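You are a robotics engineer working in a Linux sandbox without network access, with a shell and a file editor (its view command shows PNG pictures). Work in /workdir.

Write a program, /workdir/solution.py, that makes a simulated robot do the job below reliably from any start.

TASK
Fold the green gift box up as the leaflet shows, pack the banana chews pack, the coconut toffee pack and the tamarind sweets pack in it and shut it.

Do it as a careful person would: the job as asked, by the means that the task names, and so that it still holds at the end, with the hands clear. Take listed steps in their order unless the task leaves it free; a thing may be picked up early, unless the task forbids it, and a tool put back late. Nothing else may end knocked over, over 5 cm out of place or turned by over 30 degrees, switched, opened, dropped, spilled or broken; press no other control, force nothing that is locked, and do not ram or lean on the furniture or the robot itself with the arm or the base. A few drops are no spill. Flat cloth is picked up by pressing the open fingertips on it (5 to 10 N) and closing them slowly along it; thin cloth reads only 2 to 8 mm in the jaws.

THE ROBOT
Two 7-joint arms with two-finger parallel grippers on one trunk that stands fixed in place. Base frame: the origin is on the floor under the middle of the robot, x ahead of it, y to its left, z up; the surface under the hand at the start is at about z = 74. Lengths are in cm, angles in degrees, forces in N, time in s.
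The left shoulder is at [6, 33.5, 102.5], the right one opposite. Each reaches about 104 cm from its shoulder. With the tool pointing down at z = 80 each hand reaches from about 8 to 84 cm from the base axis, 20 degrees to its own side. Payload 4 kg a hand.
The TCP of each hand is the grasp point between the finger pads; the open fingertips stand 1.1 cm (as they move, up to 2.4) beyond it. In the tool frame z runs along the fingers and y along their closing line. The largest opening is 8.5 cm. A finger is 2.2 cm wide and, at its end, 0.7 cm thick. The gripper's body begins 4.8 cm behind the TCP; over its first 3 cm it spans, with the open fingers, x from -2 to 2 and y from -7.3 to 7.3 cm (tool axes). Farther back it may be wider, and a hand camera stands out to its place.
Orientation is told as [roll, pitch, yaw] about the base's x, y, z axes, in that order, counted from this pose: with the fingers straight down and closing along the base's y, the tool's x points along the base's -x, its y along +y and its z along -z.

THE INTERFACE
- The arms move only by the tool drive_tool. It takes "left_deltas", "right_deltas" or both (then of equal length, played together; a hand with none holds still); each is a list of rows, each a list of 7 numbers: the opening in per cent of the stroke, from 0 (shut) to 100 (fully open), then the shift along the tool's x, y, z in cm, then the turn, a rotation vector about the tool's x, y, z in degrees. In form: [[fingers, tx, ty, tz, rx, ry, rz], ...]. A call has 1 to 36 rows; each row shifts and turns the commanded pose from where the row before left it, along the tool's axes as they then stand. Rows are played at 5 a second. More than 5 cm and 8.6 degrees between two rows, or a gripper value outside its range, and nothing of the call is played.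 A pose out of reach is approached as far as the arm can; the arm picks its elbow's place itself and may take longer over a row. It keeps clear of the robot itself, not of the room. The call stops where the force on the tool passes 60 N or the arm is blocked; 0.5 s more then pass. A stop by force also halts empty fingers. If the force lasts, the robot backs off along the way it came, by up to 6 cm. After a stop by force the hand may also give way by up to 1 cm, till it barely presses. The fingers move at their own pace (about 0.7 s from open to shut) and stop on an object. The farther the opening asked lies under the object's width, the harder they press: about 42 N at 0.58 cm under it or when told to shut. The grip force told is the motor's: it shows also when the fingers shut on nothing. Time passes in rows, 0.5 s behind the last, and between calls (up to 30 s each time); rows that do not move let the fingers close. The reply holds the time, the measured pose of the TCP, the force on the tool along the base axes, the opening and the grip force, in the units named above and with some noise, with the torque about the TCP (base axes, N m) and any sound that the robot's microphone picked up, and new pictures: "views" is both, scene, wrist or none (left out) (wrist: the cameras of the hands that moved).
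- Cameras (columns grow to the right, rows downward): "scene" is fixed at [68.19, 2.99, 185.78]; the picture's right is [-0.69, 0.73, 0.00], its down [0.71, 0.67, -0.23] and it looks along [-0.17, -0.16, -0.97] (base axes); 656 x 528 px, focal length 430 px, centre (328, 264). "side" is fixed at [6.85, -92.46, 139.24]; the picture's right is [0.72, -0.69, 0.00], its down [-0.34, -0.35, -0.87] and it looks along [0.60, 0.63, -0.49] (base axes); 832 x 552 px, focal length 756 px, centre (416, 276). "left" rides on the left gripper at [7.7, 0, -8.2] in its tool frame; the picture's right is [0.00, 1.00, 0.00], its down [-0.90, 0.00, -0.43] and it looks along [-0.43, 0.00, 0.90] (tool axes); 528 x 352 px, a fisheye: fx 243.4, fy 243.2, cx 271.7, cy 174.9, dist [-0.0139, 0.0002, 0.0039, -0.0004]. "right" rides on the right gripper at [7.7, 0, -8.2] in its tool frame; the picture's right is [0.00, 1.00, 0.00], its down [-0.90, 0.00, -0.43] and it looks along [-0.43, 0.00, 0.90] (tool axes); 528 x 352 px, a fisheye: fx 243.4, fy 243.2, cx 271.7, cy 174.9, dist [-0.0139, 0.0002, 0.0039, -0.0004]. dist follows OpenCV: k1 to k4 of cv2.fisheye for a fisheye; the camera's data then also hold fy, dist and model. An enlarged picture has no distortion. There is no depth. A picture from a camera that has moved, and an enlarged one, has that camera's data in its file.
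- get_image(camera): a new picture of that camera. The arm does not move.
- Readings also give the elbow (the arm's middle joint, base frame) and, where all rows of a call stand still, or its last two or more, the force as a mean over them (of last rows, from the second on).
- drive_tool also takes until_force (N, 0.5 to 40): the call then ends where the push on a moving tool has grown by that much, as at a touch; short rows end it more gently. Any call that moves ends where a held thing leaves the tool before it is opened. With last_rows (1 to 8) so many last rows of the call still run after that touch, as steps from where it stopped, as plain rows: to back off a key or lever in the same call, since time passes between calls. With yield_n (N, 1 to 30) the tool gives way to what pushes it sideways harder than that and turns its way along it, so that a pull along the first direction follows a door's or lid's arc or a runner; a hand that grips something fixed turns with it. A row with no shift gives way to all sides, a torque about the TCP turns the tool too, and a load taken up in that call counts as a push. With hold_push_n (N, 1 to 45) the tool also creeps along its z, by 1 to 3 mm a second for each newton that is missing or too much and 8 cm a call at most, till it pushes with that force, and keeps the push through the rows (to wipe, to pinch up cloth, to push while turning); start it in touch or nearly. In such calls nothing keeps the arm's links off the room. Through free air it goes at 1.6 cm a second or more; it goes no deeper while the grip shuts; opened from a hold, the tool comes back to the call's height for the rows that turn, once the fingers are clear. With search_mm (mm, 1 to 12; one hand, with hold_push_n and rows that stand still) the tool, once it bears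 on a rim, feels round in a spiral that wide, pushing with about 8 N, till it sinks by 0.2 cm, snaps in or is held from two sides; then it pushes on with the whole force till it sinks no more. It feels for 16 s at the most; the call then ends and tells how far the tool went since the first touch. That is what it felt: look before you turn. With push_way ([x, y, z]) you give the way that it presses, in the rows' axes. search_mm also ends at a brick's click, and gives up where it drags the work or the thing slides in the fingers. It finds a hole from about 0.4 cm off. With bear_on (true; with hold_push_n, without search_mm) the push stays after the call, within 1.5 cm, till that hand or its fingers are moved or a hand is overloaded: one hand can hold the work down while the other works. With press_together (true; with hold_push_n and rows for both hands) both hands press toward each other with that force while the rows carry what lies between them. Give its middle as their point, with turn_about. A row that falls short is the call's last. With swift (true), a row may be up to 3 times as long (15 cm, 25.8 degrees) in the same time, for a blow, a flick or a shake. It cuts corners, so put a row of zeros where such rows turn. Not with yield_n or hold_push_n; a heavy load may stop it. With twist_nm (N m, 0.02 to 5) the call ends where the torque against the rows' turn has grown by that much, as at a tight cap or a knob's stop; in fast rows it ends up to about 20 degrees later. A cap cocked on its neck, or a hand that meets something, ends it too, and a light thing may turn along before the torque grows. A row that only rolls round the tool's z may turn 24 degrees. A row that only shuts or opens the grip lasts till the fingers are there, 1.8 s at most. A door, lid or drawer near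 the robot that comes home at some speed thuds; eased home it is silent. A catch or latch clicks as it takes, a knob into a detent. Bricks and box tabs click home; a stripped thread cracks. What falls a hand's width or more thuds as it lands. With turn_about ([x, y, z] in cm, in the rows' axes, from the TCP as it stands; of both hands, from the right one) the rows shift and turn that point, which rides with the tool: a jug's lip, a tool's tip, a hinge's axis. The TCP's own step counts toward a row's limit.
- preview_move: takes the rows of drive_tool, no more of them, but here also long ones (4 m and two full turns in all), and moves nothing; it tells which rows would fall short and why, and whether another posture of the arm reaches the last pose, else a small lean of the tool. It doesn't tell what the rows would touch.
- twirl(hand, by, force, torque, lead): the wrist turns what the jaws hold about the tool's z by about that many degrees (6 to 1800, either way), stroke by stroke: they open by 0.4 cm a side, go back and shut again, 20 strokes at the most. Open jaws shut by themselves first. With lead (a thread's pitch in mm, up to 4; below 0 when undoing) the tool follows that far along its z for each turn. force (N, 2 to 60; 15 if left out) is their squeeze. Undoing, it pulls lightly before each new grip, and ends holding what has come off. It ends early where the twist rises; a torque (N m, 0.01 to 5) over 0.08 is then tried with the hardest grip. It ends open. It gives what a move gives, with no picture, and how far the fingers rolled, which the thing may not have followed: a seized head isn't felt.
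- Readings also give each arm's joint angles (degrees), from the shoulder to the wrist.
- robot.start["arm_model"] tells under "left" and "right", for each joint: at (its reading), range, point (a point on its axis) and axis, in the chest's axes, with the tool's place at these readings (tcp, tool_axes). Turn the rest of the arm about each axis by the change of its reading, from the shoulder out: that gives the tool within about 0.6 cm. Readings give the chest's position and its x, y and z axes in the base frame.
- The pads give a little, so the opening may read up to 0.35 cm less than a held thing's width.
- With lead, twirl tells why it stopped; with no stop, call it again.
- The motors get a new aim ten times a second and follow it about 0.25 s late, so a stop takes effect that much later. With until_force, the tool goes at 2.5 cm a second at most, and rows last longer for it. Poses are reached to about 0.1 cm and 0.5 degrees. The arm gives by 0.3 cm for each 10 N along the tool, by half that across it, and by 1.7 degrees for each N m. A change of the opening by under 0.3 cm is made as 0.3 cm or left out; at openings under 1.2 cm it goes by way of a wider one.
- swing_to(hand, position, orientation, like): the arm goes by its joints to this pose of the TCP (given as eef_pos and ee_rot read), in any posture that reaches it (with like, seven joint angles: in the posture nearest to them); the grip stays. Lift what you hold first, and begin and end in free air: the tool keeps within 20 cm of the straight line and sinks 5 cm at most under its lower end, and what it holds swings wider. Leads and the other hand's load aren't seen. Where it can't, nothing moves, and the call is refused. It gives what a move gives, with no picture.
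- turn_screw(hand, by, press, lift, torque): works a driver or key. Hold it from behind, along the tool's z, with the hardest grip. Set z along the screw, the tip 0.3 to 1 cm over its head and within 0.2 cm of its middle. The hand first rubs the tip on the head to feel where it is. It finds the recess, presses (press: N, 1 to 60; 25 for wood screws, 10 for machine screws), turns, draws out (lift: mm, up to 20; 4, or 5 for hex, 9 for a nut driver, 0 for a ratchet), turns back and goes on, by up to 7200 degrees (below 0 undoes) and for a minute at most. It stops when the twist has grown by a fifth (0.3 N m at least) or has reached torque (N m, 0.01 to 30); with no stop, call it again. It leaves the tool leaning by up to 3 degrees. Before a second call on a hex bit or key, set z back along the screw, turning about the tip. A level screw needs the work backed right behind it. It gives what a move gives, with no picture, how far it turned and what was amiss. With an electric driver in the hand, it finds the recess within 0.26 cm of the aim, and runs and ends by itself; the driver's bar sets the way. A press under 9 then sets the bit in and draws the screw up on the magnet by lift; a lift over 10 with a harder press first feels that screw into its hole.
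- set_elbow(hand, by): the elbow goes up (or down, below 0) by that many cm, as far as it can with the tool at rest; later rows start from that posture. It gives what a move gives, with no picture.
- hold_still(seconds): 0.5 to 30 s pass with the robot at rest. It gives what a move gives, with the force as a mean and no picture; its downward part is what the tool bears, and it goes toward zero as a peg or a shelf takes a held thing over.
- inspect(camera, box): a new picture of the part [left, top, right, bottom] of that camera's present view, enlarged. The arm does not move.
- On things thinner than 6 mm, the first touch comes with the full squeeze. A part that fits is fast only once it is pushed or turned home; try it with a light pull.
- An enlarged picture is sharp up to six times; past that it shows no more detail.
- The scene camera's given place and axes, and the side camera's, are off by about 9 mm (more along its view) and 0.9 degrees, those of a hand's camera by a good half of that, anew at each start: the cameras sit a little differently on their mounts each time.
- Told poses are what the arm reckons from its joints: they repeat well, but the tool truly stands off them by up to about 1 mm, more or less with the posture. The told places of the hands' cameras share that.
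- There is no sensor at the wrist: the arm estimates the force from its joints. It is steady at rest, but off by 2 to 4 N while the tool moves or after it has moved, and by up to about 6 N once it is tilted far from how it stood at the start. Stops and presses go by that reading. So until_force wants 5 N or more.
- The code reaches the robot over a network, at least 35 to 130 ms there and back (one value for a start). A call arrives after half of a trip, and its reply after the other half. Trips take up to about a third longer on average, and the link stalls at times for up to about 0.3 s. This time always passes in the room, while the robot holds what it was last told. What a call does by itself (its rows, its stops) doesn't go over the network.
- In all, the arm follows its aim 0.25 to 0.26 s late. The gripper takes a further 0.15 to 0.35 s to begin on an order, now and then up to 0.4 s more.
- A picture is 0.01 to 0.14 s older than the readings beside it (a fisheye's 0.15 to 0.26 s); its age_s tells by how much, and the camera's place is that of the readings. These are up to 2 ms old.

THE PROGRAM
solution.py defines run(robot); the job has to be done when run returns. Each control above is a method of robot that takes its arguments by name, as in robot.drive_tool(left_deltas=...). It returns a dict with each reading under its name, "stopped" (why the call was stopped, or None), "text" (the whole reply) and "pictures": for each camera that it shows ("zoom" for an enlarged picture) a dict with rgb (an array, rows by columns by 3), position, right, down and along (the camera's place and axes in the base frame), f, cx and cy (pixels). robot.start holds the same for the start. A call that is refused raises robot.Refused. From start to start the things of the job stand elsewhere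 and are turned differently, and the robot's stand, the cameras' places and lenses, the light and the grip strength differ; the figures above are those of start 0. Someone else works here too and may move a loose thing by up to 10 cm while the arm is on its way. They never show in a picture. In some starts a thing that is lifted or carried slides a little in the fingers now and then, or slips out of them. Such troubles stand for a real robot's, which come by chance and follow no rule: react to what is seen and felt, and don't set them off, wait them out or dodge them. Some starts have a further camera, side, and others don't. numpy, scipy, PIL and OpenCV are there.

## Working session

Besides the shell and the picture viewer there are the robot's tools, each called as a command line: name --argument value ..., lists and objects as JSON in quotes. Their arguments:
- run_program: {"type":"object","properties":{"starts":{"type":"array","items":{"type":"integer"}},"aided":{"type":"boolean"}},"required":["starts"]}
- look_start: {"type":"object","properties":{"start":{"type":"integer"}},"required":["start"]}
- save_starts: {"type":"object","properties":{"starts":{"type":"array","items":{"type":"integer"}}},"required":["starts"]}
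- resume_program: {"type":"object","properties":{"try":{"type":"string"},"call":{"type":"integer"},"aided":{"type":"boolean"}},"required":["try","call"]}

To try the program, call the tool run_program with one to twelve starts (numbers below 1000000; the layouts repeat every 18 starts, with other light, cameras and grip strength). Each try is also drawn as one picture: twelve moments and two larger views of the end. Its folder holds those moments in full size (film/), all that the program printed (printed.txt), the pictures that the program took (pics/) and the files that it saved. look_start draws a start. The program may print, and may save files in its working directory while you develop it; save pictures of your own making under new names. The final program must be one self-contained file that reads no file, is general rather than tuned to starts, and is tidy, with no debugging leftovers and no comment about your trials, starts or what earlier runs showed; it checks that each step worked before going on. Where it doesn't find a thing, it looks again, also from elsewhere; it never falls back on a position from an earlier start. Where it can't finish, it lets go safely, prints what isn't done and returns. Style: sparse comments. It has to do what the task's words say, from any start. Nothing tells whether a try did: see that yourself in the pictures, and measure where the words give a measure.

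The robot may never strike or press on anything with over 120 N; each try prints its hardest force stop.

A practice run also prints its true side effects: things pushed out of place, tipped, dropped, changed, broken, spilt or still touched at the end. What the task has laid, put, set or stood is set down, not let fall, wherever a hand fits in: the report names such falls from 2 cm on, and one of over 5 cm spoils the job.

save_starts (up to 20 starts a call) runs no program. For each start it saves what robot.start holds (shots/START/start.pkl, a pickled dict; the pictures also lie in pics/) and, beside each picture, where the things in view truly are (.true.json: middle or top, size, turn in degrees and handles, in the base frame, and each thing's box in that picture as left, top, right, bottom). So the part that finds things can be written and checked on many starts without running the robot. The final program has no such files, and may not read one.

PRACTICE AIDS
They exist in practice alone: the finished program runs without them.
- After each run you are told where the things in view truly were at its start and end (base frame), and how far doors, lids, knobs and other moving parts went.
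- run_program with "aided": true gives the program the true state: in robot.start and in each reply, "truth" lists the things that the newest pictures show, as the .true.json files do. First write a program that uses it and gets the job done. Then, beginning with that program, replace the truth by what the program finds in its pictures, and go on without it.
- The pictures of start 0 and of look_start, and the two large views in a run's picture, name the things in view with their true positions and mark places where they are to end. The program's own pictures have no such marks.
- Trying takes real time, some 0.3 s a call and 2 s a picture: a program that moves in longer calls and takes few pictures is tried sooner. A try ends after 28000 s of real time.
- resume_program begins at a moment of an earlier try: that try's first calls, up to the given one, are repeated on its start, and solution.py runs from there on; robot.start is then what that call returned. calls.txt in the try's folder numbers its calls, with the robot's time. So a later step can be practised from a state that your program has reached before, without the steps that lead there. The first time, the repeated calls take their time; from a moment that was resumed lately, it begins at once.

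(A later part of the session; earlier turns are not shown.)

```bash
cd /workdir; ls; ls dev; wc -l dev/*.py; cat dev/mk; cat dev/core.py
```

```text
__pycache__
dev
pics
runs
shots
solution.py
start0
tmp
core.py
dbg.py
env.py
job.py
kin.py
lg
lg2
lid.py
mk
mock.py
mont.py
old
ops.py
plan.py
see.py
viz.py
  176 dev/core.py
   78 dev/dbg.py
    4 dev/env.py
  536 dev/job.py
  108 dev/kin.py
  126 dev/lid.py
   58 dev/mock.py
   13 dev/mont.py
  226 dev/ops.py
   78 dev/plan.py
  245 dev/see.py
   23 dev/viz.py
 1671 total
#!/bin/bash
# dev/mk ['python lines to append']
cd /workdir; cat dev/core.py dev/see.py dev/plan.py dev/job.py dev/dbg.py > solution.py; echo "$1" >> solution.py; python3 -m py_compile solution.py
import re

import cv2
import numpy as np
from scipy.optimize import least_squares
from scipy.spatial.transform import Rotation as Rot

HANDS = ('left', 'right')
HAND = {-1: 'left', 1: 'right'}
DOWN = np.diag([-1., 1., -1.])
U, V, W = np.eye(3)
STROKE = 8.5
TABLE = 74.0
CARD = 0.3


def sind(a):
    return np.sin(np.radians(a))


def cosd(a):
    return np.cos(np.radians(a))


def vec(*a):
    return np.array(a, float)


def unit(a):
    return a / (np.linalg.norm(a, axis=-1, keepdims=True) + 1e-12)


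def turn(axis, deg):
    return Rot.from_rotvec(unit(axis) * np.radians(deg)).as_matrix()


def wrap(a, period=360):
    return (a + period / 2) % period - period / 2


def tilt(deg, toward):
    """The upright, tipped toward a level direction."""
    return W * cosd(deg) + unit(toward) * sind(deg)


def aim(up, cam):
    """Tool axes with the wrist in direction `up` and the camera on side `cam`."""
    z = -unit(up)
    x = unit(cam - z * (cam @ z))
    return np.stack([x, np.cross(z, x), z], 1)


def reach(gap):
    """How far the fingertips stand beyond the TCP at this opening."""
    return np.sqrt(5.75 ** 2 - (gap / 2 - 0.57) ** 2) - 3.3


def between(start, end, steps):
    """Even steps from one (position, axes, opening) to another."""
    spin = Rot.from_matrix(start[1].T @ end[1]).as_rotvec()
    return [(start[0] + (end[0] - start[0]) * t, start[1] @ Rot.from_rotvec(spin * t).as_matrix(),
             start[2] + (end[2] - start[2]) * t) for t in np.arange(1, steps + 1) / steps]


class Failed(Exception):
    pass


class Pose:
    """A place for the fingertips' middle (or the tool point `ref` beside it), with an opening and a pace."""

    def __init__(self, at, axes, gap=0.0, step=3.0, ref=(0, 0, 0)):
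        self.axes, self.gap, self.step = axes, gap, step
        self.tcp = vec(*at) - axes @ (vec(*ref) + W * reach(gap))


class Arms:
    """Plays poses given in the box's frame: u to the right, v toward the lid, w up from the table."""

    def __init__(self, robot):
        self.robot = robot
        self.state = robot.start
        self.set_frame(0, 0, 0)
        self.gap = {h: min(STROKE, self.width(h)) for h in HANDS}
        self.cmd = {h: self.measured(h) for h in HANDS}

    def call(self, name, **args):
        reply = getattr(self.robot, name)(**args)
        if 'left_eef_pos' in reply:
            self.state = reply
        return reply

    def measured(self, hand):
        axes = Rot.from_euler('xyz', self.state[hand + '_ee_rot'], degrees=True).as_matrix() @ DOWN
        return vec(*self.state[hand + '_eef_pos']), axes

    def set_frame(self, x, y, yaw):
        self.origin, self.axes = vec(x, y, TABLE), turn(W, yaw)

    def tip(self, hand):
        p, axes = self.measured(hand)
        return self.axes.T @ (p + axes[:, 2] * reach(min(STROKE, self.width(hand))) - self.origin)

    def width(self, hand):
        return self.state[hand + '_gripper_width']

    def force(self, hand):
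        return self.axes.T @ vec(*self.state[hand + '_contact_force'])

    def here(self, hand, shift=(0, 0, 0), gap=None, step=3.0):
        """The commanded pose, shifted."""
        p, axes = self.cmd[hand]
        pose = Pose((0, 0, 0), self.axes.T @ axes, self.gap[hand] if gap is None else gap, step)
        pose.tcp = self.axes.T @ (p - self.origin) + shift
        return pose

    def rows(self, hand, poses):
        track = [(*self.cmd[hand], self.gap[hand])]
        for pose in poses:
            p, axes, _ = track[-1]
            q, to = self.origin + self.axes @ pose.tcp, self.axes @ pose.axes
            steps = max(np.linalg.norm(q - p) / pose.step, np.degrees(Rot.from_matrix(axes.T @ to).magnitude()) / 8, 1)
            track += between(track[-1], (q, to, pose.gap), int(np.ceil(steps - 1e-6)))
        return track[1:]

    def move(self, plans, may_stop=False, **args):
        """Plays a list of poses for each hand; tells whether it ran to its end."""
        tracks = {h: self.rows(h, poses) for h, poses in plans.items()}
        length = max(map(len, tracks.values()))
        tracks = {h: track + track[-1:] * (length - len(track)) for h, track in tracks.items()}
        while any(tracks.values()):
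            deltas = {}
            for hand, track in tracks.items():
                p, axes = self.cmd[hand]
                deltas[hand + '_deltas'] = rows = []
                for q, to, gap in track[:36]:
                    spin = Rot.from_matrix(axes.T @ to).as_rotvec(degrees=True)
                    rows.append([float(x) for x in (np.clip(gap / STROKE * 100, 0, 100), *axes.T @ (q - p), *spin)])
                    p, axes, self.gap[hand] = q, to, gap
                self.cmd[hand] = p, axes
            reply = self.call('drive_tool', **deltas, **args)
            parted = re.search(r'stopped in row (\d+).*left the tool', reply['text'])
            if parted:
                # Fingers coming off the card end the call too: take up both hands' aims again.
                tracks = {h: track[int(parted[1]) - 1:] for h, track in tracks.items()}
                length = max(map(len, tracks.values()))
                for hand in HANDS:
                    track = tracks.get(hand) or [(*self.cmd[hand], self.gap[hand])] * length
                    self.cmd[hand] = self.measured(hand)
                    tracks[hand] = between((*self.cmd[hand], track[0][2]), track[0], 3) + track[1:]
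                continue
            short = [h for h in HANDS if reply['stopped'] or h + ' hand out of reach' in reply['text']]
            for hand in short:
                self.cmd[hand] = self.measured(hand)
            if short and not may_stop:
                raise Failed(reply['stopped'] or f'the {short[0]} hand fell short')
            if short:
                return False
            tracks = {h: track[36:] for h, track in tracks.items()}
        return True

    def go(self, hand, *poses, **args):
        return self.move({hand: poses}, **args)

    def both(self, poses):
        """Moves both hands at once; `poses` is told the side, -1 or 1."""
        self.move({hand: poses(s) for s, hand in HAND.items()})

    def wait(self, seconds):
        self.call('hold_still', seconds=seconds)

    def swing(self, hand, position, axes, like):
        angles = Rot.from_matrix(axes @ DOWN).as_euler('xyz', degrees=True)
        self.call('swing_to', hand=hand, position=[float(x) for x in position],
                  orientation=[float(x) for x in angles], like=list(like))
        self.cmd = {h: self.measured(h) for h in HANDS}
```

```bash
cd /workdir; cat dev/see.py; cat dev/plan.py
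```

```text
def mirrored(half):
    return half + [(-u, v) for u, v in half[::-1]]


def blank_panels():
    """name: (parent, point on the crease, axis it folds about, outline when flat)"""
    panels = {
        'base': (None, (0, 0), U, mirrored([(10.83, -6.65), (10.83, 6.65)])),
        'front': ('base', (0, -6.65), -U, mirrored([(10.5, -13.15), (10.5, -6.65)])),
        'back': ('base', (0, 6.65), U, mirrored([(10.5, 6.65), (10.5, 13.15)])),
        'lid': ('back', (0, 13.15), U, mirrored([(9.7, 13.15), (9.7, 26.1)])),
        'tuck': ('lid', (0, 26.1), U, mirrored([(9.2, 26.1), (9.2, 30.5), (7.7, 32)])),
    }
    ear = [(10.5, 6.85), (16.7, 6.85), (16.7, 11.35), (14.2, 12.7), (10.5, 12.95)]
    for s in HAND:
        for name, parent, outline in (
                ('front ear', 'front', [(u, -v) for u, v in ear]),
                ('back ear', 'back', ear),
                ('outer', 'base', [(10.83, -6.8), (17.34, -6.8), (17.34, 6.8), (10.83, 6.8)]),
                ('top', ('outer', s), [(17.34, -6.5), (18, -6.4), (18, 6.4), (17.34, 6.5)]),
                ('inner', ('top', s), [(18, -6.35), (24.4, -6.1), (24.4, 6.1), (18, 6.35)]),
                ('wing', 'lid', [(9.7, 13.3), (12, 14.2), (14, 16.6), (15.2, 18.8), (15.2, 23.4), (9.7, 25.4)])):
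            panels[name, s] = parent, (s * outline[0][0], 0), -s * V, [(s * u, v) for u, v in outline]
    return panels


PANELS = blank_panels()


def faces(place, folds):
    """The panels' corners in the base frame, each list filled up to the same length."""
    frames, corners = {None: (turn(W, place[2]), vec(place[0], place[1], TABLE + CARD / 2))}, []
    for name, (parent, crease, axis, outline) in PANELS.items():
        axes, origin = frames[parent]
        crease, fold = vec(*crease, 0), turn(axis, folds.get(name, 0))
        frames[name] = axes, origin = axes @ fold, origin + axes @ (crease - fold @ crease)
        corners.append(origin + np.array(outline + outline[:7 - len(outline)]) @ axes[:, :2].T)
    return np.array(corners)


def outside(rays, eye, corners):
    """How far each ray passes outside the card's silhouette, in cm; below 0 within it."""
    corners = corners - eye
    normal = np.cross(corners[:, 1] - corners[:, 0], corners[:, 2] - corners[:, 1])
    facing = np.sign(np.sum(normal * corners[:, 0], 1))
    corners = corners - unit(normal)[:, None] * facing[:, None, None] * CARD / 2
    middle = corners[:, :4].mean(1)
    sides = unit(np.cross(corners[:, 1:], corners[:, :-1])) * facing[:, None, None]
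    beyond = (rays @ sides.reshape(-1, 3).T).reshape(len(rays), *sides.shape[:2]).max(2)
    spread = np.arccos(np.sum(unit(corners) * unit(middle)[:, None], 2).min(1))
    beyond = np.maximum(beyond, np.arccos(np.clip(rays @ unit(middle).T, -1, 1)) - spread)
    return (beyond * np.linalg.norm(middle, axis=1)).min(1)


def thinned(points, count):
    return points[np.random.default_rng(0).permutation(len(points))[:count]]


class View:
    """A picture, sorted into card and bare table. `mount` corrects its camera: a shift and a turn."""

    def __init__(self, picture, mount):
        self.lens, self.mount = picture, mount
        self.rgb = picture['rgb'].astype(np.float32) + 4
        red, green, blue = cv2.GaussianBlur(self.rgb, (0, 0), 0.7).transpose(2, 0, 1)
        warm, cool = np.log(red / green), np.log(blue / green)
        self.card = (warm < -0.22) & (warm - cool < 0.15) & (green > 25)
        self.wood = (warm > 0.14) & (warm < 0.4) & (warm + cool < 0.08) & (cool > -0.58) & (red > 65)
        self.balance = red - green

    def camera(self, mount=None):
        mount = self.mount if mount is None else mount
        axes = Rot.from_matrix(np.array([self.lens[k] for k in ('right', 'down', 'along')]).T)
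        return self.lens['position'] + axes.apply(mount[:3]), (axes * Rot.from_rotvec(mount[3:], degrees=True)).as_matrix()

    def radius(self, angle):
        if self.lens.get('model') != 'fisheye':
            return np.tan(np.minimum(angle, 1.4))
        return angle * np.polyval([*self.lens['dist'][::-1], 1], angle ** 2)

    def scale(self):
        lens = self.lens
        return vec(lens['f'], lens.get('fy', lens['f'])), vec(lens['cx'], lens['cy']) - 0.5

    def rays(self, pixels):
        """Directions in the camera's own axes."""
        focal, centre = self.scale()
        flat, angles = (pixels - centre) / focal, np.linspace(0, 1.4, 1000)
        angle = np.interp(np.linalg.norm(flat, axis=1), self.radius(angles), angles)
        return np.c_[unit(flat) * np.sin(angle)[:, None], np.cos(angle)]

    def pixels(self, points):
        (eye, axes), (focal, centre) = self.camera(), self.scale()
        local = unit((points - eye) @ axes)
        return centre + focal * unit(local[..., :2]) * self.radius(np.arccos(local[..., 2:]))

    def sample(self, image, points):
        at = self.pixels(points).astype(np.float32)
        return cv2.remap(image.astype(np.float32), at[..., 0], at[..., 1], cv2.INTER_LINEAR)

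    def outline(self):
        """Pixels, to a fraction, where card borders on bare table."""
        found = []
        for flip in (1, -1):
            balance, card, wood = (a.T if flip < 0 else a for a in (self.balance, self.card, self.wood))
            row, col = np.nonzero((balance[:, 2:-3] > 0) != (balance[:, 3:-2] > 0))
            clean = card[row, col] & wood[row, col + 5] | wood[row, col] & card[row, col + 5]
            row, col = row[clean], col[clean] + 2
            found.append(np.c_[col + balance[row, col] / (balance[row, col] - balance[row, col + 1]), row][:, ::flip])
        return np.vstack(found)

    def evidence(self, corners, margin):
        """Rays through the outline, the card and the table near the box as it is expected."""
        eye, axes = self.camera()
        groups = []
        for pixels, count in ((self.outline(), 400), (np.argwhere(self.card)[:, ::-1], 150), (np.argwhere(self.wood)[:, ::-1], 300)):
            rays = self.rays(thinned(pixels, 6 * count))
            groups.append(rays[outside(rays @ axes.T, eye, corners) < margin][:count] if len(rays) else rays)
        return groups

    def misfit(self, evidence, corners, mount=None):
        eye, axes = self.camera(mount)
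        off = outside(np.vstack(evidence) @ axes.T, eye, corners)
        edge, card, wood = np.split(off, np.cumsum([len(group) for group in evidence[:2]]))
        return np.r_[edge, np.maximum(card, 0), np.minimum(wood, 0)]


def fit(views, place, folds, loose=(), calibrate=False, margin=4):
    """Adjusts the box's place, the `loose` folds and, if asked, the cameras' mounts to the views."""
    evidence = [view.evidence(faces(place, folds), margin) for view in views]
    mounts = list({id(view.mount): view.mount for view in views}.values()) if calibrate else []

    def unpack(x):
        trial = {id(mount): values for mount, values in zip(mounts, x[3 + len(loose):].reshape(-1, 6))}
        return x[:3], {**folds, **dict(zip(loose, x[3:]))}, trial

    def misfit(x, scale):
        place, folds, trial = unpack(x)
        corners = faces(place, folds)
        off = np.concatenate([v.misfit(e, corners, trial.get(id(v.mount))) for v, e in zip(views, evidence)])
        return np.r_[np.sign(off) * scale * np.sqrt(np.log1p((off / scale) ** 2)), (x - start) * stiffness]

    x = np.concatenate([place, [folds.get(name, 0) for name in loose], *mounts])
    start = np.r_[x[:3 + len(loose)], np.zeros(6 * len(mounts))]
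    stiffness = np.r_[0.05, 0.05, 0.02, np.full(len(loose), 0.01), np.full(6 * len(mounts), 0.4)]
    for scale in (1.0, 0.15):
        x = least_squares(misfit, x, args=(scale,), x_scale='jac', xtol=1e-5, ftol=1e-4, max_nfev=25).x
    place, folds, trial = unpack(x)
    for mount in mounts:
        mount[:] = trial[id(mount)]
    corners = faces(place, folds)
    off = np.concatenate([v.misfit(e, corners)[:len(e[0])] for v, e in zip(views, evidence)])
    return place, folds, np.sum(np.abs(off) < 0.35) / max(len(off), 150)


def chart(x, y, z):
    return np.stack(np.broadcast_arrays(x[:, None], y[None], z), -1)


GRID = chart(np.arange(10., 111), np.arange(-70., 71), TABLE)


def footprint(place, points):
    """How far points of the table lie outside the flat blank."""
    eye = vec(*place[:2], TABLE + 1000)
    return outside(unit(points.reshape(-1, 3) - eye), eye, faces(place, {})).reshape(points.shape[:-1])


def find_blank(views):
    """The flat blank's place, to a centimetre or two, and the share of it that was seen as card."""
    green = np.clip(sum(view.sample(view.card, GRID) - view.sample(view.wood, GRID) for view in views), -1, 1)
    span, found = np.arange(-36., 37), []
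    for yaw in range(-180, 180, 5):
        off = footprint((0, 0, yaw), chart(span, span, TABLE))
        pattern = (np.select([off < 0.01, off < 4], [1, -1]) / np.sum(off < 4)).astype(np.float32)
        score = cv2.filter2D(green, -1, pattern, borderType=cv2.BORDER_CONSTANT)
        found.append((score.max(), *GRID.reshape(-1, 3)[score.argmax(), :2], yaw))
    score, *place = max(found)
    return vec(*place), score


PACKS = {'banana': (10, 5), 'tamarind': (8, 4.6), 'coconut': (9, 4.8)}
PACK_HEIGHT = 2.2


def label(name, yaw, pitch):
    """A sketch of a pack's top, a border line and rows of text, and the area it covers."""
    length, width = PACKS[name]
    span = np.arange(-int(5.6 / pitch), int(5.6 / pitch) + 1) * pitch
    u, v, _ = np.moveaxis(chart(span, span, 0) @ turn(W, yaw), -1, 0)
    rim = np.minimum(length / 2 - np.abs(u), width / 2 - np.abs(v))
    ink = 0.6 * np.exp(-((rim - 0.38) / max(0.22, pitch)) ** 2)
    for middle, height, share, weight in ((0.15, 0.12, 0.37, 1), (-0.11, 0.07, 0.38, 0.7), (-0.26, 0.05, 0.08, 0.5)):
        ink += weight * np.exp(-((v / width - middle) / height) ** 4 - (u / length / share) ** 16)
    area = (rim > 0.1) / np.sum(rim > 0.1)
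    ink = (ink - np.sum(ink * area)) * (-1 if name == 'banana' else 1)
    return ink * area / np.sqrt(np.sum(ink ** 2 * area)), area


def match_label(view, name, around, reach, pitch, yaws, height):
    """Places (x, y, yaw) on a grid round a point, and how well the pack's top matches at each."""
    points = chart(*(middle + np.arange(-half - 5.6, half + 5.6, pitch) for middle, half in zip(around, reach)), height)
    light = np.log(cv2.GaussianBlur(view.sample(view.rgb[..., 1], points), (0, 0), 0.16 / pitch) + 1)
    light -= light.mean()
    scores = []
    for yaw in yaws:
        ink, area = label(name, yaw, pitch)
        variance = cv2.filter2D(light ** 2, -1, area) - cv2.filter2D(light, -1, area) ** 2
        scores.append(cv2.filter2D(light, -1, ink) / np.sqrt(np.maximum(variance, 0) + 0.03 ** 2))
    inside = np.all(np.abs(points[..., :2] - around[:2]) < reach, -1)
    return np.dstack([points[..., :2], yaws[np.argmax(scores, 0)]]), np.max(scores, 0) * inside


def pack_colour(view, name, points, pitch):
    """Where the colour suits the pack, and more so where table or card lies all round."""
    red, green, blue = np.log(cv2.GaussianBlur(view.sample(view.rgb, points), (0, 0), 1.1 / pitch) + 1).transpose(2, 0, 1)
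    warm, cool = red - green, blue - green
    suits = {'banana': (cool < -0.42) & (warm > 0) & (green > 4.6),
             'tamarind': (warm > 0.15) & (warm + cool > 0.08),
             'coconut': (warm > 0.1) & (cool > -0.42) & (np.abs(warm + cool) < 0.14)}[name]
    bare = cv2.blur(view.sample(view.wood | view.card, points), (int(15 / pitch),) * 2)
    return suits * np.interp(bare, (0.2, 0.6), (0.5, 1))


def find_pack(views, name, around=(58, 0), reach=(40, 64), floor=0.0, taken=()):
    """How well the pack's printed top was matched, from 0 to 1, and its place (x, y, yaw)."""
    found, height = [(0.0, None)], TABLE + floor + PACK_HEIGHT
    for view in views:
        places, scores = match_label(view, name, around, reach, 0.3, np.arange(0, 360, 10), height)
        scores *= pack_colour(view, name, places * (1, 1, 0) + W * height, 0.3)
        tried = list(taken)
        for _ in range(2):
            for other in tried:
                scores[np.linalg.norm(places[..., :2] - other[:2], axis=-1) < 4] = 0
            place = places.reshape(-1, 3)[scores.argmax()]
            tried.append(place)
            if scores.max() < 0.25:
                break
            for half, pitch, turns in ((2.7, 0.13, np.r_[-9:10:3, 171:190:3]), (0.4, 0.08, np.arange(-3, 4))):
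                close, match = match_label(view, name, place, (half, half), pitch, place[2] + turns, height)
                place = close.reshape(-1, 3)[match.argmax()]
            found.append((match.max(), place))
    return max(found, key=lambda match: match[0])


WORK = vec(50, 11, -90)
BALANCE = vec(0, 7, 0)
SHOULDER = vec(6, 33.5)


def shoulder(s):
    return SHOULDER * (1, -s)


def distance_within(mask):
    return cv2.distanceTransform(np.pad(mask, 1).astype(np.uint8), cv2.DIST_L2, 5)[1:-1, 1:-1]


def cell(points):
    index = np.clip(np.rint(points[..., :2] - GRID[0, 0, :2]).astype(int), 0, np.array(GRID.shape[:2]) - 1)
    return index[..., 0], index[..., 1]


def table_top(views, place, packs, votes):
    """The cells of GRID that so many views show as open table, the blank and the packs counted in."""
    bare = sum(view.sample(view.wood, GRID) > 0.5 for view in views) >= votes
    bare |= footprint(place, GRID) < 1.5
    for pack in packs:
        bare |= np.linalg.norm(GRID[..., :2] - pack[:2], axis=-1) < 5
    for operation, size in ((cv2.MORPH_CLOSE, 5), (cv2.MORPH_OPEN, 7)):
        bare = cv2.morphologyEx(bare.astype(np.uint8), operation, np.ones((size, size), np.uint8))
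    parts = cv2.connectedComponents(bare)[1]
    return parts == parts[cell(place)]


def plan_route(place, table):
    """Places for the flat blank on its way to the working place, clear of what stands on the table."""
    room = distance_within(table | np.roll(table, -5, 0))
    rim = np.array([(u, v, 0) for panel in PANELS.values() for u, v in panel[3]])
    shifts = chart(np.arange(-12., 13), np.arange(-15., 16), 0).reshape(-1, 3)

    def cleared(place):
        cramped = np.maximum(0, 5 - room[cell(place + shifts[:, None] + rim @ turn(W, place[2]).T)])
        return place + shifts[np.argmin(3 * np.sum(cramped ** 2, 1) + shifts ** 2 @ (3, 1, 0))]

    ends = [end + turn(W, end[2]) @ BALANCE for end in (place, cleared(WORK))]
    way = ends[1] - ends[0]
    way[2] = wrap(way[2])
    steps = int(np.ceil(max(abs(way[2]) / 20, np.linalg.norm(way[:2]) / 7, 1)))
    route = [ends[0] + way * t for t in np.arange(steps) / steps]
    return [cleared(stop - turn(W, stop[2]) @ BALANCE) for stop in route] + [cleared(WORK)]


def needed_room(place, route):
    """For each cell of GRID, the distance to where the blank will slide or the hands work low."""
    swept = np.zeros(GRID.shape[:2], bool)
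    for a, b in zip([place] + route, route):
        for t in (0, 0.5, 1):
            swept |= footprint(a + t * vec(*(b - a)[:2], wrap(b[2] - a[2])), GRID) < 1
    u, v, _ = np.moveaxis((GRID - route[-1]) @ turn(W, route[-1][2]), -1, 0)
    swept |= (np.abs(u) < 32) & (np.abs(v) < 3) | (np.abs(u + 11) < 11) & (np.abs(v - 20) < 3)
    swept |= (np.abs(u - 12) < 12) & (np.abs(v + 10) < 3)
    return cv2.distanceTransform((~swept).astype(np.uint8), cv2.DIST_L2, 5)


def pack_corners(name, place):
    half = np.array(PACKS[name]) / 2
    return place + chart(half[0] * vec(-1, 0, 1), half[1] * vec(-1, 1), 0).reshape(-1, 3) @ turn(W, place[2]).T


def parking_place(name, packs, table, room, s):
    """The nearest place within the hand's reach where a pack, laid along x, is out of the way."""
    spots = GRID.reshape(-1, 3) * (1, 1, 0)
    corners = cell(spots[:, None] + pack_corners(name, vec(0, 0, 0)))
    from_shoulder = np.linalg.norm(spots[:, :2] - shoulder(s), axis=1)
    lack = np.maximum(0, 3 - distance_within(table)[corners].min(1)) * 3 + np.maximum(0, 3 - room[corners].min(1))
    lack += np.maximum(0, from_shoulder - 69) + np.maximum(0, 27 - from_shoulder)
    for other in packs.keys() - {name}:
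        apart = np.abs(spots[:, None] - pack_corners(other, packs[other]))[..., :2] - (8, 7)
        lack += np.maximum(0, -apart.max(2).min(1))
    return spots[np.argmin(30 * lack + np.linalg.norm(spots[:, :2] - packs[name][:2], axis=1))]
```

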